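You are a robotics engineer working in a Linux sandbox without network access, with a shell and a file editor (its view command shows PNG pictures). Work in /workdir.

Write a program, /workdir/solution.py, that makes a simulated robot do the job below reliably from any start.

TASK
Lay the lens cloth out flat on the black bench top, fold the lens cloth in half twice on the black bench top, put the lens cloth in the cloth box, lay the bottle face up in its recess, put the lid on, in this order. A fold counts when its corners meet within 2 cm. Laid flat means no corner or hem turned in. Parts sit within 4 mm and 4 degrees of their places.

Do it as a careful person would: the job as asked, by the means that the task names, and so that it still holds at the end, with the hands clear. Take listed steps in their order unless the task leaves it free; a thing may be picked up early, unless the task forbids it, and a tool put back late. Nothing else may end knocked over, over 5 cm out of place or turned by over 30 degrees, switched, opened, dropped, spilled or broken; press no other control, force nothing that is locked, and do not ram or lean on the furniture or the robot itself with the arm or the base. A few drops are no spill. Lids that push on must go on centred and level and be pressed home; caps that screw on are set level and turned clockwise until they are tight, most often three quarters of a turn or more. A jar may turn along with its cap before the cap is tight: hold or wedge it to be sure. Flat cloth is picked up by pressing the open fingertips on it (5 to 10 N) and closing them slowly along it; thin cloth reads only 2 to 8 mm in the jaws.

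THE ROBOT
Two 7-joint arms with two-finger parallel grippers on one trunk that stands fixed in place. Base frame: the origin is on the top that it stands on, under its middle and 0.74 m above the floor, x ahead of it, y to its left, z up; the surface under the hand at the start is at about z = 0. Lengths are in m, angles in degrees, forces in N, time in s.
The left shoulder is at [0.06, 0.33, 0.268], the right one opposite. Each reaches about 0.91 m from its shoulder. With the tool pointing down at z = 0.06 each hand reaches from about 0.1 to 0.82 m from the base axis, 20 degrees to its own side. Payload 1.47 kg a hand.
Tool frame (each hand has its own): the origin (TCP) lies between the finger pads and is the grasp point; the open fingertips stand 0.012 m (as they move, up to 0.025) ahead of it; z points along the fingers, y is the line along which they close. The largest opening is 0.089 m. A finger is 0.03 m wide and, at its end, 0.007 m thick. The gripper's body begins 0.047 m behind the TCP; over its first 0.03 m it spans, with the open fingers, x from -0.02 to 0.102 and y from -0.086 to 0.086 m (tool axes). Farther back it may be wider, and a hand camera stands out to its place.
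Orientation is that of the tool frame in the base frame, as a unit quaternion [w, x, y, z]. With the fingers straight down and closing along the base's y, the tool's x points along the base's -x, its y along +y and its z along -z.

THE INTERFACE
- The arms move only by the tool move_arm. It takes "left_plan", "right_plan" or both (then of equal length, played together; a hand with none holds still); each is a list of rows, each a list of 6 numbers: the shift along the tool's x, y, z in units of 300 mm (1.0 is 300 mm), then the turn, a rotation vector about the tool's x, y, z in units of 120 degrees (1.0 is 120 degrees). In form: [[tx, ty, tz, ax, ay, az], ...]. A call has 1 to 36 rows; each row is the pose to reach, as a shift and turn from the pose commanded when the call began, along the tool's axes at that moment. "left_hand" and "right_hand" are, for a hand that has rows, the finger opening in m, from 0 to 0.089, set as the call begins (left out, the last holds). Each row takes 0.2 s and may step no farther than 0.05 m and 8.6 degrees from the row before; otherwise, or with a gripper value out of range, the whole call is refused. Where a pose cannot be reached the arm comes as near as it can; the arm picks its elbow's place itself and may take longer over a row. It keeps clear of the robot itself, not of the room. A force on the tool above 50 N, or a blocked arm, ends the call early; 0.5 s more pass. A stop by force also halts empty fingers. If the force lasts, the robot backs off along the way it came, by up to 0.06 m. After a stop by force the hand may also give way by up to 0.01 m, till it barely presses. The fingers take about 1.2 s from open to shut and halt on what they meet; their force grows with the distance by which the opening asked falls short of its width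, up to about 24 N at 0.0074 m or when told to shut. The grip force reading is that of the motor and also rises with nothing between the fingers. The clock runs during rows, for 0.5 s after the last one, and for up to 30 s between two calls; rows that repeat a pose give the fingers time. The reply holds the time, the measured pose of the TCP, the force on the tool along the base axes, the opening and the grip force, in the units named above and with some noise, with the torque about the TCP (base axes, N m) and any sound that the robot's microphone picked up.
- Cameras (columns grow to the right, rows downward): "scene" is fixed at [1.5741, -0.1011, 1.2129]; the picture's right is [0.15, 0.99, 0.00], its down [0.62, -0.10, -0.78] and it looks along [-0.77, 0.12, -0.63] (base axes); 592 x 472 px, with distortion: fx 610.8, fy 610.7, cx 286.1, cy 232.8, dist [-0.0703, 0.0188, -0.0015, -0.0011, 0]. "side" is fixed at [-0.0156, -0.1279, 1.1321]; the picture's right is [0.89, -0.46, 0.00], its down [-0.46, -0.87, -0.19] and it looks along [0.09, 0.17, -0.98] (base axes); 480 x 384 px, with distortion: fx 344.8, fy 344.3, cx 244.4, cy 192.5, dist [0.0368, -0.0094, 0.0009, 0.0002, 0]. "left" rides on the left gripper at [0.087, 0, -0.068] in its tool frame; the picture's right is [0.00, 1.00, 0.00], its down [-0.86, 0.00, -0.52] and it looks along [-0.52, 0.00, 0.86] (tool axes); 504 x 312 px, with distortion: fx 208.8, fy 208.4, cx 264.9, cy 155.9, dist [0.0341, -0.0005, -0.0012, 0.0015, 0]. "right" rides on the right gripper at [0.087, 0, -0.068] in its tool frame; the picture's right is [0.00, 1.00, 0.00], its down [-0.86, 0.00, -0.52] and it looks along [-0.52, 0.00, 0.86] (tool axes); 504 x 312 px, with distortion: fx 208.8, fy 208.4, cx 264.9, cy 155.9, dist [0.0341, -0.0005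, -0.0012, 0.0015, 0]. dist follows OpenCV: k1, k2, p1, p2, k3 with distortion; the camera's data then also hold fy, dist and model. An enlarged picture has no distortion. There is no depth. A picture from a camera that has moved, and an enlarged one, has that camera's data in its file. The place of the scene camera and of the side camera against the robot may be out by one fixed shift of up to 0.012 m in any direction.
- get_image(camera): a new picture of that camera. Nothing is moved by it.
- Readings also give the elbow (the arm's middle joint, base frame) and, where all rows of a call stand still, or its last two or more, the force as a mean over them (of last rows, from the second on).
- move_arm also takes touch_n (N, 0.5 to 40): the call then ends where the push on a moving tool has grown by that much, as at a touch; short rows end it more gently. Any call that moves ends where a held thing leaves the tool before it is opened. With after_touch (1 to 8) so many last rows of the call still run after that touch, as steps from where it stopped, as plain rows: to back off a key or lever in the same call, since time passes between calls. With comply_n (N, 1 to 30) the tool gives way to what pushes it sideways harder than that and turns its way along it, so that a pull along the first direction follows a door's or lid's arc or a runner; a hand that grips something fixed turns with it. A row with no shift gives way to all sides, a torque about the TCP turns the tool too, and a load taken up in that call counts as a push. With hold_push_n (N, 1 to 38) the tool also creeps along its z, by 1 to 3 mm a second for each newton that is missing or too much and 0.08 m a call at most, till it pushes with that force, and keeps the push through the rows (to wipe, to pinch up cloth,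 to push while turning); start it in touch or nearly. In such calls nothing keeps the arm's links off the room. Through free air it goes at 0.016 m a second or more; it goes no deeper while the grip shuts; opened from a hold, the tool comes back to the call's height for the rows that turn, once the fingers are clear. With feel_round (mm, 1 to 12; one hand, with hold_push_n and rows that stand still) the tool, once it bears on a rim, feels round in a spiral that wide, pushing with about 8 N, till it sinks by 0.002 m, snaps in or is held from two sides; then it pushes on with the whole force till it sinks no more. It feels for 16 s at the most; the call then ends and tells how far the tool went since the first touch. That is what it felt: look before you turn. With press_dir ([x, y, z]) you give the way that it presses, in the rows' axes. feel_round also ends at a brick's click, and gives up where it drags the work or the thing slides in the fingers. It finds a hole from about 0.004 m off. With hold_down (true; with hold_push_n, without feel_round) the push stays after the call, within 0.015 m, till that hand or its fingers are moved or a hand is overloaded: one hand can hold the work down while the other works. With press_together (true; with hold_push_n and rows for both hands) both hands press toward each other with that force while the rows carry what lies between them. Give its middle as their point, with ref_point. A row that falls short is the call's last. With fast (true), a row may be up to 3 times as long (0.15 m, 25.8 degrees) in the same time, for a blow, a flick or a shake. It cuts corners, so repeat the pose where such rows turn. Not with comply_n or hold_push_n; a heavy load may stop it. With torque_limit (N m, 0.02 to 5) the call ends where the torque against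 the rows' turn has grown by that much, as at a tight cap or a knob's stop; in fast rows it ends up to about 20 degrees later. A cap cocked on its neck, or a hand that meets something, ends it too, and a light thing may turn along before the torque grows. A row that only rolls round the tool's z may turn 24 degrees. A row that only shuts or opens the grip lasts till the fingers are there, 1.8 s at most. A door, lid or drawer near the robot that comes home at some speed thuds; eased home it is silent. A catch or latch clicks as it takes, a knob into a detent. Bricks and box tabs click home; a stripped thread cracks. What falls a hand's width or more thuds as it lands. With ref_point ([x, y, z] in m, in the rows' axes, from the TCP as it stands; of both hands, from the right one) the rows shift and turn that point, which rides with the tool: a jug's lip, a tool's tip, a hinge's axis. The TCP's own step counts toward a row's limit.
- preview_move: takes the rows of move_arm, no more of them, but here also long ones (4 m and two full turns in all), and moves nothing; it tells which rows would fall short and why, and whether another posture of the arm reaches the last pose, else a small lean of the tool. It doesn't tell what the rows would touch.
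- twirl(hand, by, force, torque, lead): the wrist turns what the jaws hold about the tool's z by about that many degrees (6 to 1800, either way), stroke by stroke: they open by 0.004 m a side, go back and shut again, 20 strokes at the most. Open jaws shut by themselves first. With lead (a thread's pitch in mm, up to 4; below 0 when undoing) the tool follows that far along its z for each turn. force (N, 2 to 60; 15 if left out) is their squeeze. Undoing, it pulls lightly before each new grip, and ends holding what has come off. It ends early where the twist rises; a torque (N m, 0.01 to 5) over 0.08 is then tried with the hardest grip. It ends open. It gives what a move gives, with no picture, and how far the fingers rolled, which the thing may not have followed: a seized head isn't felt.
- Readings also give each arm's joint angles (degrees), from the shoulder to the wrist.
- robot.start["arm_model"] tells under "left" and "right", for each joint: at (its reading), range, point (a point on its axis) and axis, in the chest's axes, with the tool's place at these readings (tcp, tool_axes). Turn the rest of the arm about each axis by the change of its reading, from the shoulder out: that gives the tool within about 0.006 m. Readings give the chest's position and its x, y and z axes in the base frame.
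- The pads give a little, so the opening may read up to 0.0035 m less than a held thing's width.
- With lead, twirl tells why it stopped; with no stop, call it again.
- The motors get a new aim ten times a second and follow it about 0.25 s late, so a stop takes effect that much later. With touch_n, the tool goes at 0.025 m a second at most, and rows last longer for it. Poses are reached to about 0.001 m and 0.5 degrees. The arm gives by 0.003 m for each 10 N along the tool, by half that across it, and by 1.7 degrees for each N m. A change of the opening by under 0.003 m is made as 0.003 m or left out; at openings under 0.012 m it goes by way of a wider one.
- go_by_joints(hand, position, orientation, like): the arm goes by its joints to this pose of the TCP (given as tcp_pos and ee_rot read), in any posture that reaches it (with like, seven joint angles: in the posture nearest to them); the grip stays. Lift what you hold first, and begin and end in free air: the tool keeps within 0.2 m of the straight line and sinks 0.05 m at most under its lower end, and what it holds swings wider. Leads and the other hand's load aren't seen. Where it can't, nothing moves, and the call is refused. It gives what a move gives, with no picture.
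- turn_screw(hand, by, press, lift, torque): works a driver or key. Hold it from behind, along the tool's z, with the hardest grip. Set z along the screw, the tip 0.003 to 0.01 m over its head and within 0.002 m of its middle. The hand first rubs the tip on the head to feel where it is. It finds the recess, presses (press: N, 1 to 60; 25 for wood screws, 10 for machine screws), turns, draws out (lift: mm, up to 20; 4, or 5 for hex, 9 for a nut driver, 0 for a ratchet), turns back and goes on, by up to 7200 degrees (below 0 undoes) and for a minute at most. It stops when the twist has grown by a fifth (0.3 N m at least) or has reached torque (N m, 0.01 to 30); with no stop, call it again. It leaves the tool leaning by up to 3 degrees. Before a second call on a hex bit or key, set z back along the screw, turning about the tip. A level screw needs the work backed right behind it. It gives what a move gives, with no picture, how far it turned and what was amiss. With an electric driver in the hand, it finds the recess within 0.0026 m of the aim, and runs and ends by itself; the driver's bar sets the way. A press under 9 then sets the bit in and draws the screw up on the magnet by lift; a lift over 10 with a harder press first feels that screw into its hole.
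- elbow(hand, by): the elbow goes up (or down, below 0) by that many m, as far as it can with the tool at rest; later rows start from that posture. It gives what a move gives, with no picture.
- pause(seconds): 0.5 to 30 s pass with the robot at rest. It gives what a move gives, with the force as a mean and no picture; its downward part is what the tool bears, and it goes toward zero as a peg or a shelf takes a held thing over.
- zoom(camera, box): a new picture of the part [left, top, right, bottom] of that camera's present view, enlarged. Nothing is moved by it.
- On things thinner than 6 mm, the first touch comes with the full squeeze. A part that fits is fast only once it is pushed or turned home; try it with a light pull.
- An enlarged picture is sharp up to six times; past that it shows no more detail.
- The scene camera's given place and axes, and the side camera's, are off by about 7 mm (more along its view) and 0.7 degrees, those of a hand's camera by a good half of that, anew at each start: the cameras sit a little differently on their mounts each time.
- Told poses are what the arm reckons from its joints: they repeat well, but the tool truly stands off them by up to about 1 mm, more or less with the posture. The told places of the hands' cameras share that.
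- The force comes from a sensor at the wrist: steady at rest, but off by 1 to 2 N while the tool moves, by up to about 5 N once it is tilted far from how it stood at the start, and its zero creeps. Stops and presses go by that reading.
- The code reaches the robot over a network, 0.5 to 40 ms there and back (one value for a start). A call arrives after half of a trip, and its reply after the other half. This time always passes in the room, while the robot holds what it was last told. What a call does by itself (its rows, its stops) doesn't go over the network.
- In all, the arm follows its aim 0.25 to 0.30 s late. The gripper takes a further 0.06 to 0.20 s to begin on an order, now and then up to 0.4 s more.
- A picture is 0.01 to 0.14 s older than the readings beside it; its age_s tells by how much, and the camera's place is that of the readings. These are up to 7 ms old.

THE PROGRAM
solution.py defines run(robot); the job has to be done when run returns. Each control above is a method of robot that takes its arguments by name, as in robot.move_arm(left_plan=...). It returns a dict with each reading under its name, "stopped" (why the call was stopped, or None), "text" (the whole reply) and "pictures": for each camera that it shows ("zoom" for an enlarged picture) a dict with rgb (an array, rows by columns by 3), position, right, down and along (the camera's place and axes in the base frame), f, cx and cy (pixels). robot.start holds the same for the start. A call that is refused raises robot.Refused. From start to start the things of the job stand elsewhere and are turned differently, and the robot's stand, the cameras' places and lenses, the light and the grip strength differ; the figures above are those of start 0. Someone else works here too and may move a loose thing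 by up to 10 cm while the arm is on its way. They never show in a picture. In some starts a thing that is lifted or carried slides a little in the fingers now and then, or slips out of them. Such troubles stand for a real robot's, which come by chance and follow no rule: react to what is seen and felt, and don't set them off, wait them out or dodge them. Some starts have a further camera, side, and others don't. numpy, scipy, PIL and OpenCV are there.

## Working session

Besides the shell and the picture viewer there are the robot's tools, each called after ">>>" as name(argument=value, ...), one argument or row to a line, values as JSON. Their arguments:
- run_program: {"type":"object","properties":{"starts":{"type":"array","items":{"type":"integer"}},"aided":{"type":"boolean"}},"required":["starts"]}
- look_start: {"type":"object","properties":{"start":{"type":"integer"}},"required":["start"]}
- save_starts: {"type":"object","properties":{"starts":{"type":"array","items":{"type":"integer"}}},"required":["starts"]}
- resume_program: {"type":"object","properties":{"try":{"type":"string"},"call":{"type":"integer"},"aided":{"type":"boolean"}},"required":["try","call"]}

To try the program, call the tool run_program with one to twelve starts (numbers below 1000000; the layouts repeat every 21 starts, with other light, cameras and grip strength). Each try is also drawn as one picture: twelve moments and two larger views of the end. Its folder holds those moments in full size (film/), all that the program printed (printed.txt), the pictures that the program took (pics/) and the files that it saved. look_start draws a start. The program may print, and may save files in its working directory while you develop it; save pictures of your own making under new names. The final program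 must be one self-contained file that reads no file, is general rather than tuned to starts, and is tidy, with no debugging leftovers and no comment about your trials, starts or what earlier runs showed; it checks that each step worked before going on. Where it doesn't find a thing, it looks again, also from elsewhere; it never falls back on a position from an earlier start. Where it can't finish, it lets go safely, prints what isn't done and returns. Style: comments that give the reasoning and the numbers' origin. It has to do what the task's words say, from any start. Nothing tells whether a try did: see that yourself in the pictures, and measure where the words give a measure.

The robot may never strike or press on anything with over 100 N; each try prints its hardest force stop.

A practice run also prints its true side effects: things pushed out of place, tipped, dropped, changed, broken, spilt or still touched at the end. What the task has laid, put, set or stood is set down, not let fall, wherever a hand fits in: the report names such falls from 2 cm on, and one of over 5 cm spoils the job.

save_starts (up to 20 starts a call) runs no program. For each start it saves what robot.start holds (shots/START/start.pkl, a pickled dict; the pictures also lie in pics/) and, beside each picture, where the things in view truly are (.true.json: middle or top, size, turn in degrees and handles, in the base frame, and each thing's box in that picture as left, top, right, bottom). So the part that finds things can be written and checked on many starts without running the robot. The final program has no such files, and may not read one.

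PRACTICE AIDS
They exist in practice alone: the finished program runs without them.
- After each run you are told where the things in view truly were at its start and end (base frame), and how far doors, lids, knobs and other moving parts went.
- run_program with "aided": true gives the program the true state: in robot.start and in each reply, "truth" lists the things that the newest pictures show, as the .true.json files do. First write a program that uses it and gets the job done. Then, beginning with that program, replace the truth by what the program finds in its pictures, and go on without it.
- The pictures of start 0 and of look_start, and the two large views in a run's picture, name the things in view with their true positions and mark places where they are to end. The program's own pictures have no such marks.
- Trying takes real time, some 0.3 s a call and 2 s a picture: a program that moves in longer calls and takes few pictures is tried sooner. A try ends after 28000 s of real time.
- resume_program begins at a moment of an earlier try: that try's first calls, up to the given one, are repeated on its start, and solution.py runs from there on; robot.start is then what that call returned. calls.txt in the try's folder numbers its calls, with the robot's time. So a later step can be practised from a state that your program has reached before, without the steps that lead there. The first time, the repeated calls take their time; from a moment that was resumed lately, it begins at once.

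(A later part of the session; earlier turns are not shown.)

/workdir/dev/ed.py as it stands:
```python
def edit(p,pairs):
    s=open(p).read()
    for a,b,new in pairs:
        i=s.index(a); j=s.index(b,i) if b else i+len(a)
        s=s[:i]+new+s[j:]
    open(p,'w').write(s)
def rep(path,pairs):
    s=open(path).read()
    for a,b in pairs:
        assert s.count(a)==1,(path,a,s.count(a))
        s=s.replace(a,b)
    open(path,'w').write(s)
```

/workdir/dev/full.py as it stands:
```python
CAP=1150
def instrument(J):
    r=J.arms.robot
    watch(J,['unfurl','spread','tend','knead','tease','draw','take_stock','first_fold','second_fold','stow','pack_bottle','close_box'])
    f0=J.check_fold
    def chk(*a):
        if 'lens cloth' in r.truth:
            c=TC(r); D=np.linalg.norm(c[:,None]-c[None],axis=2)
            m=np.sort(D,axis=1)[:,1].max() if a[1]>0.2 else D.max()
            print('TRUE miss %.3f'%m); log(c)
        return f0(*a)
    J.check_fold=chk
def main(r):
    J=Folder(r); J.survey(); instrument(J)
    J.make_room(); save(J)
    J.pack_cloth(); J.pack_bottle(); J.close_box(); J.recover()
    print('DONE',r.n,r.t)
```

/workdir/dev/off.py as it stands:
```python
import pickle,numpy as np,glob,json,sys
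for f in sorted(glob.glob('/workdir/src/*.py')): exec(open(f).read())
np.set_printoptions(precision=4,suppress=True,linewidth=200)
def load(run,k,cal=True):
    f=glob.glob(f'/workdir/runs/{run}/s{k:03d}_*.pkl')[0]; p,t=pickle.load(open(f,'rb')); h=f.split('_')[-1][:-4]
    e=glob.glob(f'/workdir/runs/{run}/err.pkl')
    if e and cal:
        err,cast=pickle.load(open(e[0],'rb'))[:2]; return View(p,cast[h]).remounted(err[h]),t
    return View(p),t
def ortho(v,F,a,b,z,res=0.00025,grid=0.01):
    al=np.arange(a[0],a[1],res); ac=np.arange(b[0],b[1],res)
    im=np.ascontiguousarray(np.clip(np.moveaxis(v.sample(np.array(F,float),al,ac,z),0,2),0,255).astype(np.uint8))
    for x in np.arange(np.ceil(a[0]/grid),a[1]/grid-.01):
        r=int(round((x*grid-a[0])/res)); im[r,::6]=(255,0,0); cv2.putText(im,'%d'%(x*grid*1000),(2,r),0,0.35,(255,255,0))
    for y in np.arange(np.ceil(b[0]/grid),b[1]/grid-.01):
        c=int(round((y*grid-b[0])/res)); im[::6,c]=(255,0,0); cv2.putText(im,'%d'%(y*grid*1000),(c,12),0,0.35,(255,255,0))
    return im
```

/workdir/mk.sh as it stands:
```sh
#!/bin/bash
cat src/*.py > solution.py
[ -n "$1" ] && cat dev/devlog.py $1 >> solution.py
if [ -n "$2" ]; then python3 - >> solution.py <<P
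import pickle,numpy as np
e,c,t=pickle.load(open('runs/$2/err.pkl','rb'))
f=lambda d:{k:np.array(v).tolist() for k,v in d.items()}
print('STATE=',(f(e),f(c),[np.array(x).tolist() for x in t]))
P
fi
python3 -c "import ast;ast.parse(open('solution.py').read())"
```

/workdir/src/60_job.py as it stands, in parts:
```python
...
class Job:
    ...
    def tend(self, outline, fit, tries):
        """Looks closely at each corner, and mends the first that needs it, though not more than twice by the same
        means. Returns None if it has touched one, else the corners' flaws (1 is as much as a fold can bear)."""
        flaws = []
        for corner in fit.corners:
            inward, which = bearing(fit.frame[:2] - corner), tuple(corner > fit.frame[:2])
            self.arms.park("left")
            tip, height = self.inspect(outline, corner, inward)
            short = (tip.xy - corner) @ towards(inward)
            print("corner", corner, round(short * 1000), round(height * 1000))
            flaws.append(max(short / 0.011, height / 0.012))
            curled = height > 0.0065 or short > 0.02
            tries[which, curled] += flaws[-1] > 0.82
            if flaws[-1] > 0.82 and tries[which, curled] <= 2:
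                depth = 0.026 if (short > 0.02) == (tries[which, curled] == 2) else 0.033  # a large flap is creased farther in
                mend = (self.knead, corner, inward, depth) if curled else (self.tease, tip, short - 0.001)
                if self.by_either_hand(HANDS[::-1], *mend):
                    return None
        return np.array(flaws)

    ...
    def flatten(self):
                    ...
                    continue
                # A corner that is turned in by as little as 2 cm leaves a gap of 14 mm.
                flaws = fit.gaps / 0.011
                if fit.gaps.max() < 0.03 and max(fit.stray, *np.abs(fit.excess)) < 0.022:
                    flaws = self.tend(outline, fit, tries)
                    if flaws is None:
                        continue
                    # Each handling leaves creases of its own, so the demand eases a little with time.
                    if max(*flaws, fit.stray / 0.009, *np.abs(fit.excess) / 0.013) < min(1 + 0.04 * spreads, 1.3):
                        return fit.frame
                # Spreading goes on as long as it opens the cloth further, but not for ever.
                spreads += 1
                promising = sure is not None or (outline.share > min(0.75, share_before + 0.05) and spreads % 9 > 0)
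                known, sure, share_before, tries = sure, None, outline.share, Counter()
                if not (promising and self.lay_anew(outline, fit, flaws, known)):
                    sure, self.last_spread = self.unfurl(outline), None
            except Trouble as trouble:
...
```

```bash
cd /workdir; cat dev/t51.py; python3 dev/t51.py 062 065 066
```

```text
import re,glob,sys
for d in sorted(glob.glob('runs/06[0-9]_start*')+glob.glob('runs/05[5-9]_start*')):
    try: L=open(d+'/log.txt').read().split('\n')
    except: continue
    out=[];corn=[];nsp=0
    for l in L:
        if l.startswith('BEGIN spread'): nsp+=1
        if l.startswith('BEGIN tend'): corn=[]
        m=re.match(r'PRINT corner \[(.*)\] (-?\d+) (-?\d+)',l)
        if m:
            x,y=map(float,m.group(1).split()); corn.append((x,y,m.group(2),m.group(3)))
        if l.startswith('BEGIN first_fold'):
            ym=sum(c[1] for c in corn)/max(len(corn),1)
            out.append('\n    sp%d #%s '%(nsp,l.split()[-1])+' '.join('%s%s %s/%s'%('F' if c[0]>0.35 else 'N','L' if c[1]>ym else 'R',c[2],c[3]) for c in sorted(corn,key=lambda c:(c[0]>0.35,c[1]>ym)))+' ->')
        m=re.match(r'PRINT TRUE miss ([\d.]+)',l)
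        if m: out.append(str(int(round(float(m.group(1))*1000))))
        if l.startswith('PRINT folding the cloth'): out.append('X('+l[25:50]+')')
        if l.startswith('PRINT DONE'): out.append('DONE '+l.split()[-1])
    if out or nsp: print(d[5:],'spreads',nsp,' '.join(out))
060_start42 spreads 5 
060_start43 spreads 3 
    sp3 #355  -> 7 12 9 DONE 888.2
060_start44 spreads 2 
    sp2 #209  -> 4 13 12 DONE 653.7
060_start45 spreads 1 
    sp1 #578  -> 30
060_start46 spreads 5 
060_start47 spreads 1 
    sp1 #170  -> 13 14 14 DONE 676.0
060_start48 spreads 5 
    sp5 #582  -> 17 17
060_start49 spreads 1 
    sp1 #271  -> 9 10 16 DONE 704.9
060_start50 spreads 6 
    sp1 #201  -> 21 X(not all layers are in the)
060_start51 spreads 1 
    sp1 #338  -> 27 25 25 DONE 827.9
060_start52 spreads 3 
    sp1 #219  -> 21 X(the left arm has no room ) 
    sp3 #541  -> 16 X(the left arm has no room )
060_start53 spreads 1 
    sp1 #223  -> 9 15 15 DONE 722.9
062_start54 spreads 1 
    sp1 #179 NR 3/0 NL 7/0 FR 6/1 FL 7/0 -> 22 14 12 DONE 625.2
062_start55 spreads 2 
    sp2 #286 NR 3/0 NL 7/0 FR 5/0 FL 5/2 -> 9 16 19 DONE 777.3
062_start56 spreads 7 
062_start57 spreads 2 
    sp1 #283 NR 3/0 NL 4/0 FR 5/3 FL 2/2 -> 7 12 X(stopped in row 2 (right h)
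062_start58 spreads 6 
    sp2 #333 NR 8/9 NL 5/1 FR 7/0 FL 6/1 -> 10 X(not all layers are in the)
062_start59 spreads 2 
062_start60 spreads 3 
    sp1 #229 NR 8/5 NL 7/9 FR 5/0 FL 2/4 -> 13 13 X(not all layers are in the) 
    sp3 #639 NR 10/1 NL 11/3 FR 7/0 FL 0/0 -> 12 16 25
062_start61 spreads 2 
    sp1 #218 NR 5/0 NL 5/0 FR 5/0 FL 9/10 -> 21 53 33 X(the fold is not neat)
062_start62 spreads 3 
    sp3 #341 NR 4/3 NL 6/7 FR 3/0 FL 7/2 -> 17 12 21 DONE 935.1
062_start63 spreads 1 
    sp1 #159 NR 6/0 NL 3/2 FR 5/0 FL 6/5 -> 9 14 16 DONE 546.9
062_start64 spreads 1 
    sp1 #217 NR 5/2 NL 3/0 FR 4/3 FL 5/3 -> 10 14 17 DONE 647.6
062_start65 spreads 5 
    sp5 #342 NR 3/0 NL 7/8 FR 0/0 FL 4/0 -> 15 8 10 DONE 913.3
063_start66 spreads 8 
    sp3 #293 NR 6/5 NL 12/2 FR 7/0 FL 0/0 -> 25 26 23 X(the fold is not neat)
063_start67 spreads 4 
    sp2 #436 NR 8/0 NL 6/2 FR 3/3 FL 2/2 -> 20 26 X(the fold is not neat) 
    sp4 #937 NR 7/0 NL 5/0 FR 4/1 FL 7/0 -> 7
063_start68 spreads 3 
    sp3 #490 NR 4/0 NL 5/5 FR 4/0 FL 5/5 -> 12 22 23 DONE 1162.7
063_start69 spreads 1 
    sp1 #202 NR 3/0 NL 2/0 FR 3/3 FL 7/4 -> 9 13 13 DONE 628.5
063_start70 spreads 1 
    sp1 #164 NR 4/2 NL 4/1 FR 7/3 FL 2/0 -> 9 25 13 DONE 595.7
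063_start71 spreads 3 
    sp3 #397 NR 2/0 NL 5/0 FR 9/0 FL 3/0 -> 16 21 22 DONE 954.5
063_start72 spreads 3 
    sp1 #187 NR 3/0 NL 4/0 FR 3/4 FL 9/3 -> 8 8 9 X(the fold is not neat)
063_start73 spreads 4 
    sp1 #302 NR 7/0 NL 7/2 FR 3/0 FL 8/7 -> 9 11 23 X(the fold is not neat) 
    sp4 #767 NR 6/1 NL 9/1 FR 3/0 FL 5/4 -> 11 20 15
063_start74 spreads 7 
063_start75 spreads 10 
    sp3 #385 NR 4/0 NL 6/0 FR 5/8 FL 9/1 -> 34 X(the fold is not neat) 
    sp10 #816 NR 9/0 NL 6/7 FR 4/3 FL 2/1 -> 16 21 21
063_start76 spreads 1 
    sp1 #183 NR 6/4 NL 10/9 FR 2/0 FL 6/5 -> 15 19 21 DONE 623.4
063_start77 spreads 2 
065_start78 spreads 10 
065_start79 spreads 3 
    sp3 #325 NR 4/0 NL 6/0 FR 6/0 FL 4/0 -> 5 14 13 DONE 832.4
065_start80 spreads 2 
    sp2 #302 NR 3/0 NL 3/0 FR 7/3 FL 4/0 -> 8 9 9 DONE 934.2
065_start81 spreads 6 
    sp6 #709 NR 11/0 NL 7/6 FR 2/0 FL 13/3 -> 24 31 35
065_start82 spreads 3 
    sp3 #498 NR 9/3 NL 7/5 FR 4/2 FL 3/0 -> 27 19 16 DONE 1078.0
065_start83 spreads 7 
065_start84 spreads 1 
    sp1 #297 NR 6/0 NL 7/4 FR 3/0 FL 3/0 -> 11 11 10
065_start85 spreads 6 
    sp4 #501 NR 7/0 NL 2/0 FR 11/12 FL 5/2 -> 25 X(the fold is not neat)
065_start86 spreads 8 
065_start87 spreads 8 
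065_start88 spreads 2 
    sp2 #398 NR 7/3 NL 3/0 FR 5/0 FL 5/4 -> 7 13 16 DONE 1052.5
065_start89 spreads 5 
    sp5 #591 NR 4/2 NL 9/7 FR 5/0 FL 7/7 -> 26 24 24 X(the fold is not neat)
066_start100 spreads 1 
    sp1 #337 NR 3/0 NL 5/0 FR 6/1 FL 3/6 -> 8 16 15 DONE 838.8
066_start101 spreads 1 
    sp1 #192 NR 3/0 NL 5/2 FR 8/0 FL 4/4 -> 10 14 18 DONE 619.5
066_start90 spreads 2 
    sp2 #335 NR 7/0 NL 6/0 FR 4/2 FL 2/0 -> 9 11 8 DONE 1017.7
066_start91 spreads 1 
    sp1 #160 NR 5/0 NL 6/1 FR 1/0 FL 0/0 -> 10 11 12 DONE 631.2
066_start92 spreads 1 
    sp1 #166 NR 4/0 NL 2/0 FR 6/7 FL 2/3 -> 9 12 12 DONE 550.2
066_start93 spreads 5 
    sp2 #366 NR 12/5 NL 4/3 FR 4/0 FL 1/0 -> 28 26 X(the fold is not neat) 
    sp4 #600 NR 4/2 NL 6/6 FR 3/4 FL 5/0 -> 28 X(the fold is not neat)
066_start94 spreads 1 
066_start95 spreads 4 
    sp4 #642 NR 10/0 NL 5/1 FR 1/0 FL 6/0 -> 10
066_start96 spreads 2 
    sp2 #372 NR 6/0 NL 2/0 FR 1/0 FL 5/0 -> 7 8 13
066_start97 spreads 5 
066_start98 spreads 6 
    sp2 #218 NR 6/4 NL 4/3 FR 4/0 FL 6/3 -> 17 X(the fold is not neat)
066_start99 spreads 2 
    sp2 #278 NR 3/0 NL 8/1 FR 1/0 FL 7/4 -> 8 11 22 DONE 795.1
```

```bash
cd /workdir; cat > /tmp/e.py <<'EOF'
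exec(open('dev/ed.py').read())
rep('src/60_job.py',[
('''            flaws.append(max(short / 0.011, height / 0.012))
''','''            flaws.append(max(short / 0.011, (short + height) / 0.012))  # a raised tip goes on curling when it is lifted
'''),
('''tries[which, curled] += flaws[-1] > 0.82
            if flaws[-1] > 0.82 and''','''tries[which, curled] += flaws[-1] > 0.92
            if flaws[-1] > 0.92 and'''),
('''min(1 + 0.04 * spreads, 1.3)''','''min(1 + 0.03 * spreads, 1.3)'''),
])
EOF
python3 /tmp/e.py; sed -i 's/^CAP=.*/CAP=1400/' dev/full.py; ./mk.sh dev/full.py
```

```text
(no output)
```

>>> run_program(
  starts=[102,103,104,105,106,107,108,109,110,111,112,113],
  aided=true,
)

```text
start 102: the program ran to its end; ended at 713 s after 427 calls; force stops 0; side effects: none; picture: runs/067_start102/film.png
truly, at the start (base frame, m): lens cloth middle [0.24, -0.124, 0.023], its own corners [[0.287, -0.181, 0.001], [0.214, -0.128, 0.003], [0.146, -0.018, 0.001], [0.293, -0.092, 0.005]], 21% lying open; black bench top top [0.165, -0.17, 0.0], turned 90.0 degrees; cloth box top [0.343, 0.18, 0.004], turned 90.0 degrees; cleaner bottle middle [0.119, -0.55, 0.014], turned -118.0 degrees; box lid middle [0.33, -0.578, 0.019], turned 156.0 degrees; cloth box middle [0.305, 0.18, 0.025], turned 90.0 degrees
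truly, at the end (base frame, m): lens cloth middle [0.341, 0.192, 0.009], its own corners [[0.422, 0.272, 0.005], [0.406, 0.265, 0.015], [0.421, 0.262, 0.013], [0.412, 0.264, 0.007]], 26% lying open; black bench top top [0.165, -0.17, 0.0], turned 90.0 degrees; cloth box top [0.345, 0.178, 0.004], turned 90.0 degrees; cleaner bottle middle [0.208, 0.178, 0.018], turned -90.0 degrees; box lid middle [0.307, 0.178, 0.061], turned 90.0 degrees; yellow test lead middle [0.373, 0.586, 0.003]; yellow lead plug middle [0.253, 0.564, 0.006], turned 90.0 degrees; yellow lead plug middle [0.253, 0.608, 0.006], turned 90.0 degrees; cloth box middle [0.307, 0.178, 0.025], turned 90.0 degrees
unfurl#31 way 1 0 | spread#105 draw#149 draw#160 draw#171 tend#182 tease#186 tend#195 first_fold#203 TRUE miss 0.013 | second_fold#222 TRUE miss 0.014 | stow#257 TRUE miss 0.020 | pack_bottle#286 close_box#326 the lid is not in its seat | DONE 427 712.8 |

start 103: the program ran to its end; ended at 1091 s after 654 calls; force stops 0; side effects: none; picture: runs/067_start103/film.png
truly, at the start (base frame, m): lens cloth middle [0.311, 0.031, 0.017], its own corners [[0.355, -0.03, 0.001], [0.276, 0.034, 0.003], [0.219, 0.134, 0.001], [0.371, 0.1, 0.001]], 22% lying open; black bench top top [0.165, 0.03, 0.0], turned 90.0 degrees; cloth box top [0.343, 0.38, 0.004], turned 90.0 degrees; cleaner bottle middle [0.076, -0.133, 0.014], turned -148.0 degrees; box lid middle [0.282, -0.42, 0.019], turned 90.0 degrees; cloth box middle [0.305, 0.38, 0.025], turned 90.0 degrees
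truly, at the end (base frame, m): lens cloth middle [0.335, 0.384, 0.008], its own corners [[0.409, 0.456, 0.01], [0.406, 0.462, 0.005], [0.406, 0.459, 0.018], [0.409, 0.457, 0.017]], 25% lying open; black bench top top [0.165, 0.03, 0.0], turned 90.0 degrees; cloth box top [0.34, 0.381, 0.004], turned 90.0 degrees; cleaner bottle middle [0.202, 0.379, 0.018], turned 90.0 degrees; box lid middle [0.303, 0.381, 0.061], turned 90.0 degrees; cloth box middle [0.302, 0.381, 0.025], turned 90.0 degrees; yellow test lead middle [0.373, 0.786, 0.003]; yellow lead plug middle [0.253, 0.764, 0.006], turned 90.0 degrees
unfurl#33 way 1 -1 | spread#95 laying the cloth flat: there is too little cloth between the hands | unfurl#156 unfurl#222 way 1 -1 | spread#322 draw#368 draw#379 tend#389 tease#393 tend#402 knead#410 tend#421 knead#423 draw#436 draw#447 tend#457 tease#465 tend#475 first_fold#483 TRUE miss 0.007 | second_fold#504 TRUE miss 0.016 | stow#539 TRUE miss 0.014 | pack_bottle#568 close_box#614 DONE 654 1091.1 |

start 104: the program ran to its end; ended at 1402 s after 817 calls; force stops 0; side effects: none; picture: runs/067_start104/film.png
truly, at the start (base frame, m): lens cloth middle [0.278, -0.141, 0.02], its own corners [[0.316, -0.208, 0.001], [0.248, -0.148, 0.001], [0.176, -0.042, 0.001], [0.247, -0.15, 0.035]], 19% lying open; black bench top top [0.165, -0.17, 0.0], turned 90.0 degrees; cloth box top [0.343, 0.18, 0.004], turned 90.0 degrees; cleaner bottle middle [0.052, -0.566, 0.014], turned 157.0 degrees; box lid middle [0.331, -0.604, 0.019], turned 110.0 degrees; cloth box middle [0.305, 0.18, 0.025], turned 90.0 degrees
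truly, at the end (base frame, m): lens cloth middle [0.348, -0.12, 0.002], its own corners [[0.192, 0.036, 0.001], [0.493, 0.025, 0.01], [0.5, -0.277, 0.005], [0.193, -0.276, 0.004]], 99% lying open; black bench top top [0.165, -0.17, 0.0], turned 90.0 degrees; cloth box top [0.34, 0.183, 0.004], turned 90.0 degrees; cleaner bottle middle [0.052, -0.566, 0.014], turned 157.0 degrees; box lid middle [0.331, -0.604, 0.019], turned 110.0 degrees; yellow test lead middle [0.373, 0.586, 0.003]; yellow lead plug middle [0.253, 0.564, 0.006], turned 90.0 degrees; yellow lead plug middle [0.253, 0.608, 0.006], turned 90.0 degrees; white test lead middle [0.373, 0.696, 0.003]; white lead plug middle [0.253, 0.674, 0.006], turned 90.0 degrees; cloth box middle [0.302, 0.183, 0.025], turned 90.0 degrees; white lead plug middle [0.253, 0.718, 0.006], turned 90.0 degrees
unfurl#36 way -1 0 | spread#154 unfurl#195 way 1 0 | spread#255 draw#298 draw#309 way 1 1 | spread#321 laying the cloth flat: the right hand has no room at [0.43 0.05] | clearing the left hand: the arms would meet | draw#365 draw#376 draw#387 way 1 0 | spread#399 draw#440 way -1 -1 | spread#452 draw#494 way 1 0 | spread#506 draw#548 unfurl#559 way 1 1 | spread#621 draw#664 tend#675 knead#677 tend#688 knead#696 draw#707 tend#718 way 1 0 | spread#727 draw#770 tend#781 tease#783 tend#793 tease#801 tend#811 EXC SystemError('cap')

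start 105: the program ran to its end; ended at 1401 s after 895 calls; force stops 0; side effects: none; picture: runs/067_start105/film.png
truly, at the start (base frame, m): lens cloth middle [0.198, 0.12, 0.018], its own corners [[0.213, 0.042, 0.001], [0.172, 0.126, 0.001], [0.149, 0.259, 0.001], [0.158, 0.145, 0.028]], 19% lying open; black bench top top [0.165, 0.13, 0.0], turned 90.0 degrees; cloth box top [0.343, 0.48, 0.004], turned 90.0 degrees; cleaner bottle middle [0.095, -0.173, 0.014], turned 38.0 degrees; box lid middle [0.348, -0.169, 0.019], turned 165.0 degrees; cloth box middle [0.305, 0.48, 0.025], turned 90.0 degrees
truly, at the end (base frame, m): lens cloth middle [0.397, -0.309, 0.037], its own corners [[0.415, -0.215, 0.003], [0.48, -0.267, 0.017], [0.297, -0.324, 0.022], [0.413, -0.198, 0.014]], 22% lying open; black bench top top [0.165, 0.13, 0.0], turned 90.0 degrees; cloth box top [0.343, 0.48, 0.004], turned 90.0 degrees; cleaner bottle middle [0.095, -0.173, 0.014], turned 38.0 degrees; box lid middle [0.386, -0.345, 0.019], turned 91.0 degrees; cloth box middle [0.305, 0.48, 0.025], turned 90.0 degrees
p of the cloth is in reach | unfurl#718 laying the cloth flat: no tip of the cloth is in reach | unfurl#723 laying the cloth flat: no tip of the cloth is in reach | unfurl#728 laying the cloth flat: no tip of the cloth is in reach | unfurl#733 laying the cloth flat: no tip of the cloth is in reach | unfurl#738 laying the cloth flat: no tip of the cloth is in reach | unfurl#743 laying the cloth flat: no tip of the cloth is in reach | unfurl#748 laying the cloth flat: no tip of the cloth is in reach | unfurl#753 laying the cloth flat: no tip of the cloth is in reach | unfurl#758 laying the cloth flat: no tip of the cloth is in reach |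 unfurl#763 laying the cloth flat: no tip of the cloth is in reach | unfurl#768 laying the cloth flat: no tip of the cloth is in reach | unfurl#773 laying the cloth flat: no tip of the cloth is in reach | unfurl#778 laying the cloth flat: no tip of the cloth is in reach | unfurl#783 laying the cloth flat: no tip of the cloth is in reach | unfurl#788 laying the cloth flat: no tip of the cloth is in reach | unfurl#793 laying the cloth flat: no tip of the cloth is in reach | unfurl#798 laying the cloth flat: no tip of the cloth is in reach | unfurl#803 laying the cloth flat: no tip of the cloth is in reach | unfurl#808 laying the cloth flat: no tip of the cloth is in reach | unfurl#813 laying the cloth flat: no tip of the cloth is in reach | unfurl#818 laying the cloth flat: no tip of the cloth is in reach | unfurl#823 laying the cloth flat: no tip of the cloth is in reach | unfurl#828 laying the cloth flat: no tip of the cloth is in reach | unfurl#833 laying the cloth flat: no tip of the cloth is in reach | unfurl#838 laying the cloth flat: no tip of the cloth is in reach | unfurl#843 laying the cloth flat: no tip of the cloth is in reach | unfurl#848 laying the cloth flat: no tip of the cloth is in reach | unfurl#853 laying the cloth flat: no tip of the cloth is in reach | unfurl#858 laying the cloth flat: no tip of the cloth is in reach | unfurl#863 laying the cloth flat: no tip of the cloth is in reach | unfurl#868 laying the cloth flat: no tip of the cloth is in reach | unfurl#873 laying the cloth flat: no tip of the cloth is in reach | unfurl#878 laying the cloth flat: no tip of the cloth is in reach | unfurl#883 laying the cloth flat: no tip of the cloth is in reach | unfurl#888 laying the cloth flat: no tip of the cloth is in reach | unfurl#893 laying the cloth flat: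 no tip of the cloth is in reach | EXC SystemError('cap')

start 106: the program ran to its end; ended at 937 s after 570 calls; force stops 0; side effects: none; picture: runs/067_start106/film.png
truly, at the start (base frame, m): lens cloth middle [0.234, -0.017, 0.021], its own corners [[0.276, -0.08, 0.001], [0.208, -0.026, 0.001], [0.163, 0.104, 0.001], [0.221, -0.018, 0.063]], 18% lying open; black bench top top [0.165, 0.03, 0.0], turned 90.0 degrees; cloth box top [0.343, 0.38, 0.004], turned 90.0 degrees; cleaner bottle middle [0.036, -0.148, 0.014], turned -133.0 degrees; box lid middle [0.333, -0.354, 0.019], turned -161.0 degrees; cloth box middle [0.305, 0.38, 0.025], turned 90.0 degrees
truly, at the end (base frame, m): lens cloth middle [0.338, 0.387, 0.008], its own corners [[0.416, 0.453, 0.015], [0.416, 0.457, 0.008], [0.419, 0.455, 0.01], [0.418, 0.458, 0.014]], 26% lying open; black bench top top [0.165, 0.03, 0.0], turned 90.0 degrees; cloth box top [0.342, 0.381, 0.004], turned 90.0 degrees; cleaner bottle middle [0.204, 0.38, 0.018], turned 90.0 degrees; box lid middle [0.305, 0.381, 0.061], turned -90.0 degrees; cloth box middle [0.304, 0.381, 0.025], turned 90.0 degrees; yellow test lead middle [0.373, 0.786, 0.003]; yellow lead plug middle [0.253, 0.764, 0.006], turned 90.0 degrees
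unfurl#48 unfurl#107 way 1 -1 | spread#168 draw#211 way 1 1 | spread#222 draw#266 draw#275 tend#285 tease#287 tend#296 way 1 0 | spread#305 draw#347 tend#356 first_fold#364 TRUE miss 0.005 | second_fold#385 TRUE miss 0.010 | stow#420 TRUE miss 0.009 | pack_bottle#449 moving the bottle: stopped in row 5 (right hand): the held thing left the tool; the commanded pose is now the measured one | moving the bottle: stopped in row 19 (right hand): the held thing left the tool; the commanded pose is now the measured one | close_box#505 moving the lid: the fingers met something above the lid | placing the lid: stopped in row 5 (left hand): the held thing left the tool; the commanded pose is now the measured one | DONE 570 936.6 |

start 107: the program ran to its end; ended at 584 s after 346 calls; force stops 0; side effects: none; picture: runs/067_start107/film.png
truly, at the start (base frame, m): lens cloth middle [0.244, 0.02, 0.02], its own corners [[0.269, -0.047, 0.001], [0.246, 0.034, 0.001], [0.214, 0.162, 0.001], [0.307, 0.047, 0.001]], 20% lying open; black bench top top [0.165, 0.03, 0.0], turned 90.0 degrees; cloth box top [0.343, 0.38, 0.004], turned 90.0 degrees; cleaner bottle middle [0.023, -0.206, 0.014], turned -93.0 degrees; box lid middle [0.332, -0.409, 0.019], turned 87.0 degrees; cloth box middle [0.305, 0.38, 0.025], turned 90.0 degrees
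truly, at the end (base frame, m): lens cloth middle [0.341, 0.393, 0.009], its own corners [[0.418, 0.468, 0.009], [0.409, 0.468, 0.015], [0.418, 0.435, 0.007], [0.413, 0.46, 0.01]], 26% lying open; black bench top top [0.165, 0.03, 0.0], turned 90.0 degrees; cloth box top [0.344, 0.382, 0.004], turned 90.0 degrees; cleaner bottle middle [0.209, 0.381, 0.018], turned -90.0 degrees; box lid middle [0.306, 0.382, 0.061], turned 90.0 degrees; cloth box middle [0.306, 0.382, 0.025], turned 90.0 degrees
unfurl#32 way 1 -1 | spread#97 draw#135 tend#146 tease#152 tend#161 first_fold#169 TRUE miss 0.035 | second_fold#190 TRUE miss 0.034 | stow#225 TRUE miss 0.035 | pack_bottle#254 moving the bottle: stopped in row 16 (right hand): the held thing left the tool; the commanded pose is now the measured one | close_box#305 DONE 346 584.4 |

start 108: the program ran to its end; ended at 840 s after 483 calls; force stops 0; side effects: none; picture: runs/067_start108/film.png
truly, at the start (base frame, m): lens cloth middle [0.309, -0.167, 0.02], its own corners [[0.348, -0.232, 0.001], [0.278, -0.173, 0.011], [0.236, -0.047, 0.001], [0.305, -0.158, 0.071]], 19% lying open; black bench top top [0.165, -0.17, 0.0], turned 90.0 degrees; cloth box top [0.343, 0.18, 0.004], turned 90.0 degrees; cleaner bottle middle [0.108, -0.567, 0.014], turned 136.0 degrees; box lid middle [0.371, -0.488, 0.019], turned -172.0 degrees; cloth box middle [0.305, 0.18, 0.025], turned 90.0 degrees
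truly, at the end (base frame, m): lens cloth middle [0.344, 0.19, 0.013], its own corners [[0.421, 0.253, 0.013], [0.425, 0.26, 0.005], [0.425, 0.252, 0.011], [0.421, 0.254, 0.012]], 25% lying open; black bench top top [0.165, -0.17, 0.0], turned 90.0 degrees; cloth box top [0.345, 0.179, 0.004], turned 90.0 degrees; cleaner bottle middle [0.208, 0.179, 0.018], turned -90.0 degrees; box lid middle [0.308, 0.18, 0.061], turned -90.0 degrees; yellow test lead middle [0.373, 0.586, 0.003]; yellow lead plug middle [0.253, 0.564, 0.006], turned 90.0 degrees; cloth box middle [0.307, 0.179, 0.025], turned 90.0 degrees
unfurl#46 way -1 0 | spread#120 unfurl#174 way -1 -1 | spread#236 draw#279 draw#290 tend#301 first_fold#309 TRUE miss 0.009 | second_fold#330 TRUE miss 0.009 | stow#365 TRUE miss 0.011 | pack_bottle#394 moving the bottle: the bottle is not in the fingers | close_box#445 DONE 483 839.6 |

start 109: the program ran to its end; ended at 868 s after 515 calls; force stops 0; side effects: none; picture: runs/067_start109/film.png
truly, at the start (base frame, m): lens cloth middle [0.32, 0.226, 0.02], its own corners [[0.337, 0.152, 0.001], [0.3, 0.224, 0.001], [0.263, 0.365, 0.001], [0.383, 0.222, 0.029]], 22% lying open; black bench top top [0.165, 0.18, 0.0], turned 90.0 degrees; cloth box top [0.343, 0.53, 0.004], turned 90.0 degrees; cleaner bottle middle [0.11, -0.093, 0.014], turned 126.0 degrees; box lid middle [0.317, -0.198, 0.019], turned -174.0 degrees; cloth box middle [0.305, 0.53, 0.025], turned 90.0 degrees
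truly, at the end (base frame, m): lens cloth middle [0.342, 0.534, 0.008], its own corners [[0.418, 0.605, 0.019], [0.417, 0.611, 0.005], [0.416, 0.607, 0.007], [0.418, 0.606, 0.008]], 25% lying open; black bench top top [0.165, 0.18, 0.0], turned 90.0 degrees; cloth box top [0.344, 0.531, 0.004], turned 90.0 degrees; cleaner bottle middle [0.206, 0.532, 0.018], turned -90.0 degrees; box lid middle [0.306, 0.532, 0.061], turned -90.0 degrees; cloth box middle [0.306, 0.531, 0.025], turned 90.0 degrees; red tape gun middle [0.301, -0.693, 0.029], turned -175.0 degrees
unfurl#64 way 1 -1 | spread#163 draw#203 way -1 0 | spread#215 draw#254 way 1 -1 | spread#264 draw#303 draw#312 tend#322 tease#330 tend#340 first_fold#348 TRUE miss 0.012 | second_fold#369 TRUE miss 0.011 | stow#404 TRUE miss 0.015 | pack_bottle#433 close_box#475 DONE 515 867.9 |

start 110: the program ran to its end; ended at 1403 s after 875 calls; force stops 0; side effects: none; picture: runs/067_start110/film.png
truly, at the start (base frame, m): lens cloth middle [0.212, 0.088, 0.022], its own corners [[0.271, 0.034, 0.001], [0.191, 0.08, 0.001], [0.086, 0.146, 0.001], [0.159, 0.085, 0.005]], 20% lying open; black bench top top [0.165, 0.03, 0.0], turned 90.0 degrees; cloth box top [0.343, 0.38, 0.004], turned 90.0 degrees; cleaner bottle middle [0.127, -0.17, 0.014], turned -157.0 degrees; box lid middle [0.345, -0.381, 0.019], turned -168.0 degrees; cloth box middle [0.305, 0.38, 0.025], turned 90.0 degrees
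truly, at the end (base frame, m): lens cloth middle [0.334, 0.004, 0.001], its own corners [[0.489, -0.152, 0.003], [0.175, -0.152, 0.002], [0.18, 0.162, 0.003], [0.492, 0.154, 0.011]], 99% lying open; black bench top top [0.165, 0.03, 0.0], turned 90.0 degrees; cloth box top [0.343, 0.38, 0.004], turned 90.0 degrees; cleaner bottle middle [0.087, -0.172, 0.014], turned -100.0 degrees; box lid middle [0.386, -0.348, 0.019], turned -90.0 degrees; cloth box middle [0.305, 0.38, 0.025], turned 90.0 degrees; yellow test lead middle [0.373, 0.786, 0.003]
unfurl#66 way 1 0 | spread#177 draw#239 draw#250 tend#261 knead#269 draw#280 draw#290 tend#300 knead#308 tend#319 way 1 -1 | spread#328 draw#369 tend#378 knead#384 draw#395 tend#406 knead#412 tend#423 way 1 0 | spread#432 draw#474 tend#483 knead#485 tend#496 tease#504 draw#513 tend#524 knead#530 tend#541 way 1 1 | spread#550 draw#593 tend#604 knead#608 draw#619 tend#629 knead#633 tend#644 tease#652 tend#661 way 1 0 | spread#670 draw#711 tend#722 knead#730 draw#741 tend#751 knead#759 tend#770 tease#778 tend#787 way 1 -1 | spread#796 draw#838 tend#847 knead#853 draw#864 EXC SystemError('cap')

start 111: the program ran to its end; ended at 1404 s after 854 calls; force stops 0; side effects: none; picture: runs/067_start111/film.png
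truly, at the start (base frame, m): lens cloth middle [0.273, 0.23, 0.021], its own corners [[0.326, 0.176, 0.001], [0.271, 0.2, 0.001], [0.196, 0.344, 0.001], [0.317, 0.267, 0.006]], 19% lying open; black bench top top [0.165, 0.18, 0.0], turned 90.0 degrees; cloth box top [0.343, 0.53, 0.004], turned 90.0 degrees; cleaner bottle middle [0.152, -0.027, 0.014], turned -43.0 degrees; box lid middle [0.375, -0.14, 0.019], turned 179.0 degrees; cloth box middle [0.305, 0.53, 0.025], turned 90.0 degrees
truly, at the end (base frame, m): lens cloth middle [0.334, 0.0, 0.001], its own corners [[0.183, -0.166, 0.005], [0.49, -0.143, 0.015], [0.484, 0.16, 0.003], [0.183, 0.139, 0.002]], 99% lying open; black bench top top [0.165, 0.18, 0.0], turned 90.0 degrees; cloth box top [0.343, 0.53, 0.004], turned 90.0 degrees; cleaner bottle middle [0.098, -0.112, 0.014], turned -100.0 degrees; box lid middle [0.385, -0.345, 0.019], turned 90.0 degrees; cloth box middle [0.305, 0.53, 0.025], turned 90.0 degrees
unfurl#62 way 1 -1 | spread#177 draw#219 tend#228 knead#232 way 1 1 | spread#244 draw#286 draw#295 tend#305 tease#307 tend#316 first_fold#324 TRUE miss 0.030 | folding the cloth: the fold is not neat | draw#349 unfurl#360 way 1 0 | spread#422 draw#460 draw#471 draw#481 way -1 -1 | spread#492 draw#531 way 1 0 | spread#543 draw#587 tend#598 knead#600 tend#611 tease#614 tend#624 tease#626 tend#635 knead#641 tend#652 knead#660 draw#671 tend#682 way 1 1 | spread#691 draw#734 tend#745 tease#749 tend#758 tease#762 tend#771 knead#775 tend#786 tease#794 tend#803 tease#811 tend#820 knead#826 draw#837 tend#847 EXC SystemError('cap')

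start 112: the program ran to its end; ended at 1401 s after 782 calls; force stops 0; side effects: lens cloth is still touched; picture: runs/067_start112/film.png
truly, at the start (base frame, m): lens cloth middle [0.247, -0.172, 0.018], its own corners [[0.288, -0.225, 0.001], [0.217, -0.185, 0.002], [0.144, -0.077, 0.001], [0.309, -0.113, 0.001]], 23% lying open; black bench top top [0.165, -0.17, 0.0], turned 90.0 degrees; cloth box top [0.343, 0.18, 0.004], turned 90.0 degrees; cleaner bottle middle [0.08, -0.568, 0.014], turned -36.0 degrees; box lid middle [0.346, -0.543, 0.019], turned 18.0 degrees; cloth box middle [0.305, 0.18, 0.025], turned 90.0 degrees
truly, at the end (base frame, m): lens cloth middle [0.391, -0.103, 0.003], its own corners [[0.542, -0.054, 0.005], [0.23, -0.033, 0.001], [0.242, -0.03, 0.001], [0.551, -0.047, 0.015]], 49% lying open; black bench top top [0.165, -0.17, 0.0], turned 90.0 degrees; cloth box top [0.326, 0.154, 0.004], turned 82.0 degrees; cleaner bottle middle [0.08, -0.568, 0.014], turned -36.0 degrees; box lid middle [0.346, -0.543, 0.019], turned 18.0 degrees; cloth box middle [0.288, 0.16, 0.025], turned 82.0 degrees
unfurl#34 way 1 1 | spread#96 draw#140 tend#151 way -1 -1 | spread#161 draw#204 tend#215 way 1 0 | spread#225 draw#268 way 1 1 | spread#280 laying the cloth flat: the left hand has no room at [0.2  0.05] | draw#312 draw#323 tend#334 way -1 -1 | spread#344 laying the cloth flat: the right hand has no room at [0.21 0.05] | way 1 0 | spread#362 draw#405 way 1 1 | spread#417 laying the cloth flat: the left hand has no room at [0.21 0.05] | draw#448 draw#459 tend#470 unfurl#480 laying the cloth flat: stopped in row 8 (right hand): the held thing left the tool; the commanded pose is now the measured one | unfurl#497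 way 1 1 | spread#559 draw#601 draw#612 way 1 0 | spread#624 draw#664 draw#675 way 1 1 | spread#687 draw#728 tend#739 first_fold#747 TRUE miss 0.014 | second_fold#768 EXC SystemError('cap')

start 113: the program ran to its end; ended at 644 s after 385 calls; force stops 0; side effects: none; picture: runs/067_start113/film.png
truly, at the start (base frame, m): lens cloth middle [0.247, 0.066, 0.02], its own corners [[0.284, 0.002, 0.001], [0.22, 0.058, 0.001], [0.178, 0.186, 0.001], [0.187, 0.1, 0.001]], 18% lying open; black bench top top [0.165, 0.03, 0.0], turned 90.0 degrees; cloth box top [0.343, 0.38, 0.004], turned 90.0 degrees; cleaner bottle middle [0.031, -0.193, 0.014], turned 150.0 degrees; box lid middle [0.297, -0.289, 0.019], turned 1.0 degrees; cloth box middle [0.305, 0.38, 0.025], turned 90.0 degrees
truly, at the end (base frame, m): lens cloth middle [0.338, 0.392, 0.009], its own corners [[0.422, 0.463, 0.005], [0.413, 0.459, 0.013], [0.425, 0.456, 0.009], [0.416, 0.455, 0.007]], 26% lying open; black bench top top [0.165, 0.03, 0.0], turned 90.0 degrees; cloth box top [0.342, 0.381, 0.004], turned 90.0 degrees; cleaner bottle middle [0.205, 0.379, 0.018], turned 90.0 degrees; box lid middle [0.305, 0.381, 0.061], turned 90.0 degrees; cloth box middle [0.304, 0.381, 0.025], turned 90.0 degrees; yellow test lead middle [0.373, 0.786, 0.003]; yellow lead plug middle [0.253, 0.764, 0.006], turned 90.0 degrees
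unfurl#49 way 1 -1 | spread#127 draw#173 tend#184 knead#188 draw#199 tend#209 first_fold#217 TRUE miss 0.010 | second_fold#238 TRUE miss 0.014 | stow#273 TRUE miss 0.013 | pack_bottle#302 close_box#344 DONE 385 643.9 |
```

```bash
cd /workdir; python3 dev/t53.py 067; python3 dev/t51.py | grep -A2 '^067' | grep -v '^--'; cat dev/t52.py; cat dev/crop.py dev/near.py
```

```text
067_start102 U ( 0.51) S1,0 (t 0.99 dA424 dB450 FRb17/1) FOLD ( 0.99 dA424 dB450 FRb17/1)
067_start103 U ( 0.47) S1,-1 !there is too little c ( 0.25) U ( 0.45) U ( 0.69) S1,-1 (tkkt 1.01 dA440 dB443 ) FOLD ( 1.01 dA440 dB443 )
067_start104 U ( 0.40) S-1,0 ( 0.42) U ( 0.41) S1,0 ( 0.98 dA362 dB437 NLb42/14 NRa74/1 FRb43/1) S1,1 !the right hand has no ( 0.98 dA356 dB440 NLb42/9 NRa78/1 FRb45/1) S1,0 ( 0.99 dA361 dB443 NLb34/8 NRa69/1 FRb45/1) S-1,-1 ( 0.89 dA394 dB403 NRb50/1 FRa48/1 FLb48/1 NLa50/4) S1,0 ( 0.91 dA392 dB400 NRb52/1 FRa51/1 FLb53/1 NLa54/3) U ( 0.72) S1,1 (kk 1.00 dA419 dB440 NLb13/1 FLa27/10 FRb19/9) S1,0 (tt 1.01 dA425 dB439 NLb12/1 FLa19/10 FRb15/5)
067_start105 U ( 0.37) U ( 0.40) S1,-1 (t 0.94 dA421 dB443 FRb28/1 FLa12/1 NRa14/5) S1,0 ( 1.00 dA438 dB444 ) FOLD ( 0.25) U !the left hand has no  ( 0.22) U !no tip of the cloth i ( 0.22) U !no tip of the cloth i ( 0.22) U !no tip of the cloth i ( 0.22) U !no tip of the cloth i ( 0.22) U !no tip of the cloth i ( 0.22) U !no tip of the cloth i ( 0.22) U !no tip of the cloth i ( 0.22) U !no tip of the cloth i ( 0.22) U !no tip of the cloth i ( 0.22) U !no tip of the cloth i ( 0.22) U !no tip of the cloth i ( 0.22) U !no tip of the cloth i ( 0.22) U !no tip of the cloth i ( 0.22) U !no tip of the cloth i ( 0.22) U !no tip of the cloth i ( 0.22) U !no tip of the cloth i ( 0.22) U !no tip of the cloth i ( 0.22) U !no tip of the cloth i ( 0.22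) U !no tip of the cloth i ( 0.22) U !no tip of the cloth i ( 0.22) U !no tip of the cloth i ( 0.22) U !no tip of the cloth i ( 0.22) U !no tip of the cloth i ( 0.22) U !no tip of the cloth i ( 0.22) U !no tip of the cloth i ( 0.22) U !no tip of the cloth i ( 0.22) U !no tip of the cloth i ( 0.22) U !no tip of the cloth i ( 0.22) U !no tip of the cloth i ( 0.22) U !no tip of the cloth i ( 0.22) U !no tip of the cloth i ( 0.22) U !no tip of the cloth i ( 0.22) U !no tip of the cloth i ( 0.22) U !no tip of the cloth i ( 0.22) U !no tip of the cloth i ( 0.22) U !no tip of the cloth i ( 0.22) U !no tip of the cloth i ( 0.22) U !no tip of the cloth i ( 0.22) U !no tip of the cloth i ( 0.22) U !no tip of the cloth i ( 0.22) U !no tip of the cloth i ( 0.22) U !no tip of the cloth i ( 0.22) U !no tip of the cloth i ( 0.22) U !no tip of the cloth i ( 0.22) U !no tip of the cloth i ( 0.22) U !no tip of the cloth i ( 0.22) U !no tip of the cloth i ( 0.22) U !no tip of the cloth i ( 0.22) U !no tip of the cloth i ( 0.22) U !no tip of the cloth i ( 0.22) U !no tip of the cloth i ( 0.22) U !no tip of the cloth i ( 0.22) U !no tip of the cloth i ( 0.22) U !no tip of the cloth i ( 0.22) U !no tip of the cloth i ( 0.22) U !no tip of the cloth i ( 0.22) U !no tip of the cloth i ( 0.22) U !no tip of the cloth i ( 0.22) U !no tip of the cloth i ( 0.22) U !no tip of the cloth i ( 0.22) U !no tip of the cloth i ( 0.22) U !no tip of the cloth i ( 0.22) U !no tip of the cloth i ( 0.22) U !no tip of the cloth i ( 0.22) U !no tip of the cloth i ( 0.22) U !no tip of the cloth i ( 0.22) U !no tip of the cloth i ( 0.22) U !no tip of the cloth i ( 0.22) U !no tip of the cloth i ( 0.22) U !no tip of the cloth i ( 0.22) U !no tip of the cloth i ( 0.22) U !no tip of the cloth i ( 0.22) U !no tip of the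 cloth i ( 0.22) U !no tip of the cloth i ( 0.22) U !no tip of the cloth i ( 0.22)
067_start106 U ( 0.39) U ( 0.45) S1,-1 ( 0.58) S1,1 (t 0.98 dA432 dB443 FLb17/1) S1,0 ( 1.01 dA440 dB443 ) FOLD ( 1.01 dA440 dB443 )
067_start107 U ( 0.54) S1,-1 (t 1.00 dA435 dB441 NRa5/12) FOLD ( 1.00 dA435 dB441 NRa5/12)
067_start108 U ( 0.48) S-1,0 ( 0.43) U ( 0.77) S-1,-1 ( 1.00 dA431 dB441 NLa13/1) FOLD ( 1.00 dA431 dB441 NLa13/1)
067_start109 U ( 0.44) S1,-1 ( 0.81) S-1,0 ( 0.90 dA415 dB401 FRb69/4 FLa50/1 NRa22/5) S1,-1 (t 1.01 dA436 dB444 ) FOLD ( 1.01 dA436 dB444 )
067_start110 U ( 0.52) S1,0 (kk 1.00 dA431 dB442 FLb12/5 FRa14/14) S1,-1 (kk 1.01 dA436 dB440 FLa11/10) S1,0 (ktk 1.01 dA438 dB441 FLa9/10) S1,1 (kkt 1.02 dA440 dB438 FRa8/11) S1,0 (kkt 1.02 dA439 dB439 FRa9/11) S1,-1 (k 1.02 dA437 dB439 FLa9/10)
067_start111 U ( 0.57) S1,-1 (k 0.99 dA388 dB442 FLb33/1 FRa12/1 NRb26/1 NLa46/1) S1,1 (t 1.01 dA436 dB447 ) FOLD ( 0.51) U ( 0.41) S1,0 ( 0.81) S-1,-1 ( 0.84) S1,0 (kttkk 1.01 dA409 dB448 FRb22/1 FLa27/16) S1,1 (ttkttk 1.01 dA417 dB444 NRb12/5 FRa14/15 FLb18/3 NLa17/2)
067_start112 U ( 0.35) S1,1 ( 1.01 dA441 dB439 NRb6/13) S-1,-1 ( 0.99 dA401 dB417 NLb43/1 NRa48/1 FRb30/11 FLa25/1) S1,0 ( 0.95 dA401 dB422 NLb23/1 NRa44/1 FRb46/7 FLa25/1) S1,1 !the left hand has no  ( 0.95 dA403 dB423 NLb25/1 NRa42/2 FRb42/6 FLa25/1) S-1,-1 !the right hand has no ( 0.94 dA402 dB423 NLb23/1 NRa43/3 FRb44/5 FLa25/1) S1,0 ( 0.94 dA396 dB421 NLb25/1 NRa47/1 FRb50/5 FLa29/1) S1,1 !the left hand has no  ( 0.94 dA399 dB417 NLb30/1 NRa43/2 FRb46/5 FLa33/1) U !stopped in row 8 (rig ( 0.65) U ( 0.47) S1,1 ( 0.90 dA388 dB408 FLb45/7 FRa47/12 NRb54/1 NLa53/10) S1,0 ( 0.90 dA393 dB393 FLb57/4 FRa50/4 NRb53/1 NLa59/7) S1,1 ( 1.01 dA441 dB443 ) FOLD ( 1.01 dA441 dB443 )
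067_start113 U ( 0.46) S1,-1 (k 1.00 dA434 dB445 ) FOLD ( 1.00 dA434 dB445 )
067_start102 spreads 1 
    sp1 #203 NR 1/0 NL 4/1 FR 1/0 FL 7/3 -> 13 14 20 DONE 712.8
067_start103 spreads 2 
    sp2 #483 NR 3/0 NL 9/2 FR 4/1 FL 0/2 -> 7 16 14 DONE 1091.1
067_start104 spreads 8 
067_start105 spreads 2 
    sp2 #386 NR 2/2 NL 4/2 FR 3/0 FL 2/0 -> 10 24 23 X(the fold is not neat)
067_start106 spreads 3 
    sp3 #364 NR 4/4 NL 2/0 FR 2/1 FL 5/2 -> 5 10 9 DONE 936.6
067_start107 spreads 1 
    sp1 #169 NR 5/2 NL 5/0 FR 3/0 FL 3/4 -> 35 34 35 DONE 584.4
067_start108 spreads 2 
    sp2 #309 NR 6/5 NL 9/0 FR 2/0 FL 4/2 -> 9 9 11 DONE 839.6
067_start109 spreads 3 
    sp3 #348 NR 3/0 NL 5/0 FR 4/0 FL 3/5 -> 12 11 15 DONE 867.9
067_start110 spreads 6 
067_start111 spreads 6 
    sp2 #324 NR 5/0 NL 3/0 FR 0/0 FL 5/1 -> 30 X(the fold is not neat)
067_start112 spreads 10 
    sp10 #747 NR 3/2 NL 8/0 FR -2/0 FL 1/8 -> 14
067_start113 spreads 1 
    sp1 #217 NR 5/0 NL 5/0 FR 1/0 FL 3/1 -> 10 14 13 DONE 643.9
# true corners at flat, after fold 1, fold 2, stow: relative to ideal
import re,glob,sys,ast,numpy as np
np.set_printoptions(suppress=True,linewidth=200)
for d in sorted(glob.glob('runs/06[0-9]_start*')):
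    try: L=open(d+'/log.txt').read().split('\n')
    except: continue
    last=None;names=None;stage=0
    for i,l in enumerate(L):
        m=re.match(r'   cloth (\[\[.*\]\])',l)
        if m: last=np.array(ast.literal_eval(m.group(1)))*1000
        if l.startswith('BEGIN first_fold'):
            c=last; mid=c.mean(0)
            names=[('F' if p[0]>mid[0] else 'N')+('L' if p[1]>mid[1] else 'R') for p in c]
            order=[names.index(n) for n in ('NL','NR','FR','FL')] if len(set(names))==4 else None
            if order is None: continue
            A=[names[1],names[3]]
            print(d[5:],'A=',A,'flat z',[int(c[k,2]) for k in order],'diag NL-FR %.0f NR-FL %.0f'%(np.linalg.norm(c[order[0],:2]-c[order[2],:2]),np.linalg.norm(c[order[1],:2]-c[order[3],:2])))
            stage=0
        if l.startswith('PRINT TRUE miss') and names and order:
            stage+=1; c=last[order]
            if stage==1: print('      f1 NL-NR',(c[0]-c[1]).round(),'FL-FR',(c[3]-c[2]).round(),'z',c[:,2].round(), 'len L %.0f R %.0f'%(np.linalg.norm(c[0,:2]-c[3,:2]),np.linalg.norm(c[1,:2]-c[2,:2])),l[11:])
            else: print('      f%d'%stage,' '.join(n+str((p-np.r_[c[:,:2].mean(0),0]).round().astype(int)) for n,p in zip(('NL','NR','FR','FL'),c)),l[11:])
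exec(open('/workdir/dev/off.py').read())
ims=[]
for a in sys.argv[1:]:
    run,k=a.split(':'); v,t=load(run,int(k)); o=Outline(v); c=np.array(t['lens cloth']['own_corners'])
    al=np.arange(0.56,0.14,-0.001)+0; ac=np.arange(0.21,-0.21,-0.001)
    im=np.ascontiguousarray(np.clip(np.moveaxis(v.sample(np.array([0,o.middle[1],0.]),al,ac,0.002),0,2),0,255).astype(np.uint8))
    g=im.astype(float); m=np.median(g[is_yellow(*np.moveaxis(g,2,0))],axis=0); y=is_yellow(*np.moveaxis(g,2,0)); im[y]=np.clip(m+(g[y]-m)*3,0,255)
    for x in c: cv2.circle(im,(int((0.21-x[1]+o.middle[1])*1000),int((0.56-x[0])*1000)),2,(255,0,0),-1); cv2.putText(im,'%d'%(x[2]*1000),(int((0.21-x[1]+o.middle[1])*1000)+5,int((0.56-x[0])*1000)),0,0.4,(255,255,255))
    cv2.putText(im,a[4:],(2,12),0,0.45,(255,0,0)); ims.append(cv2.resize(im,(380,380)))
while len(ims)%4: ims.append(ims[0]*0)
cv2.imwrite('/tmp/a.png',np.vstack([np.hstack(ims[i:i+4]) for i in range(0,len(ims),4)])[:,:,::-1])
exec(open('/workdir/dev/off.py').read())
# close-ups: run:call -> raw zoom pictures with the true corners
ims=[]
for a in sys.argv[1:]:
    run,k=a.split(':'); im=cv2.imread(glob.glob(f'runs/{run}/s{int(k):03d}_*.png')[0]); v,t=load(run,int(k))
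    c=np.array(t['lens cloth']['own_corners']); im=cv2.resize(im,(380,380))
    cv2.putText(im,a[4:]+' z'+str((c[:,2]*1e3).round().astype(int).tolist()),(2,14),0,0.45,(0,0,255)); ims.append(im)
while len(ims)%4: ims.append(ims[0]*0)
cv2.imwrite('/tmp/a.png',np.vstack([np.hstack(ims[i:i+4]) for i in range(0,len(ims),4)]))
```

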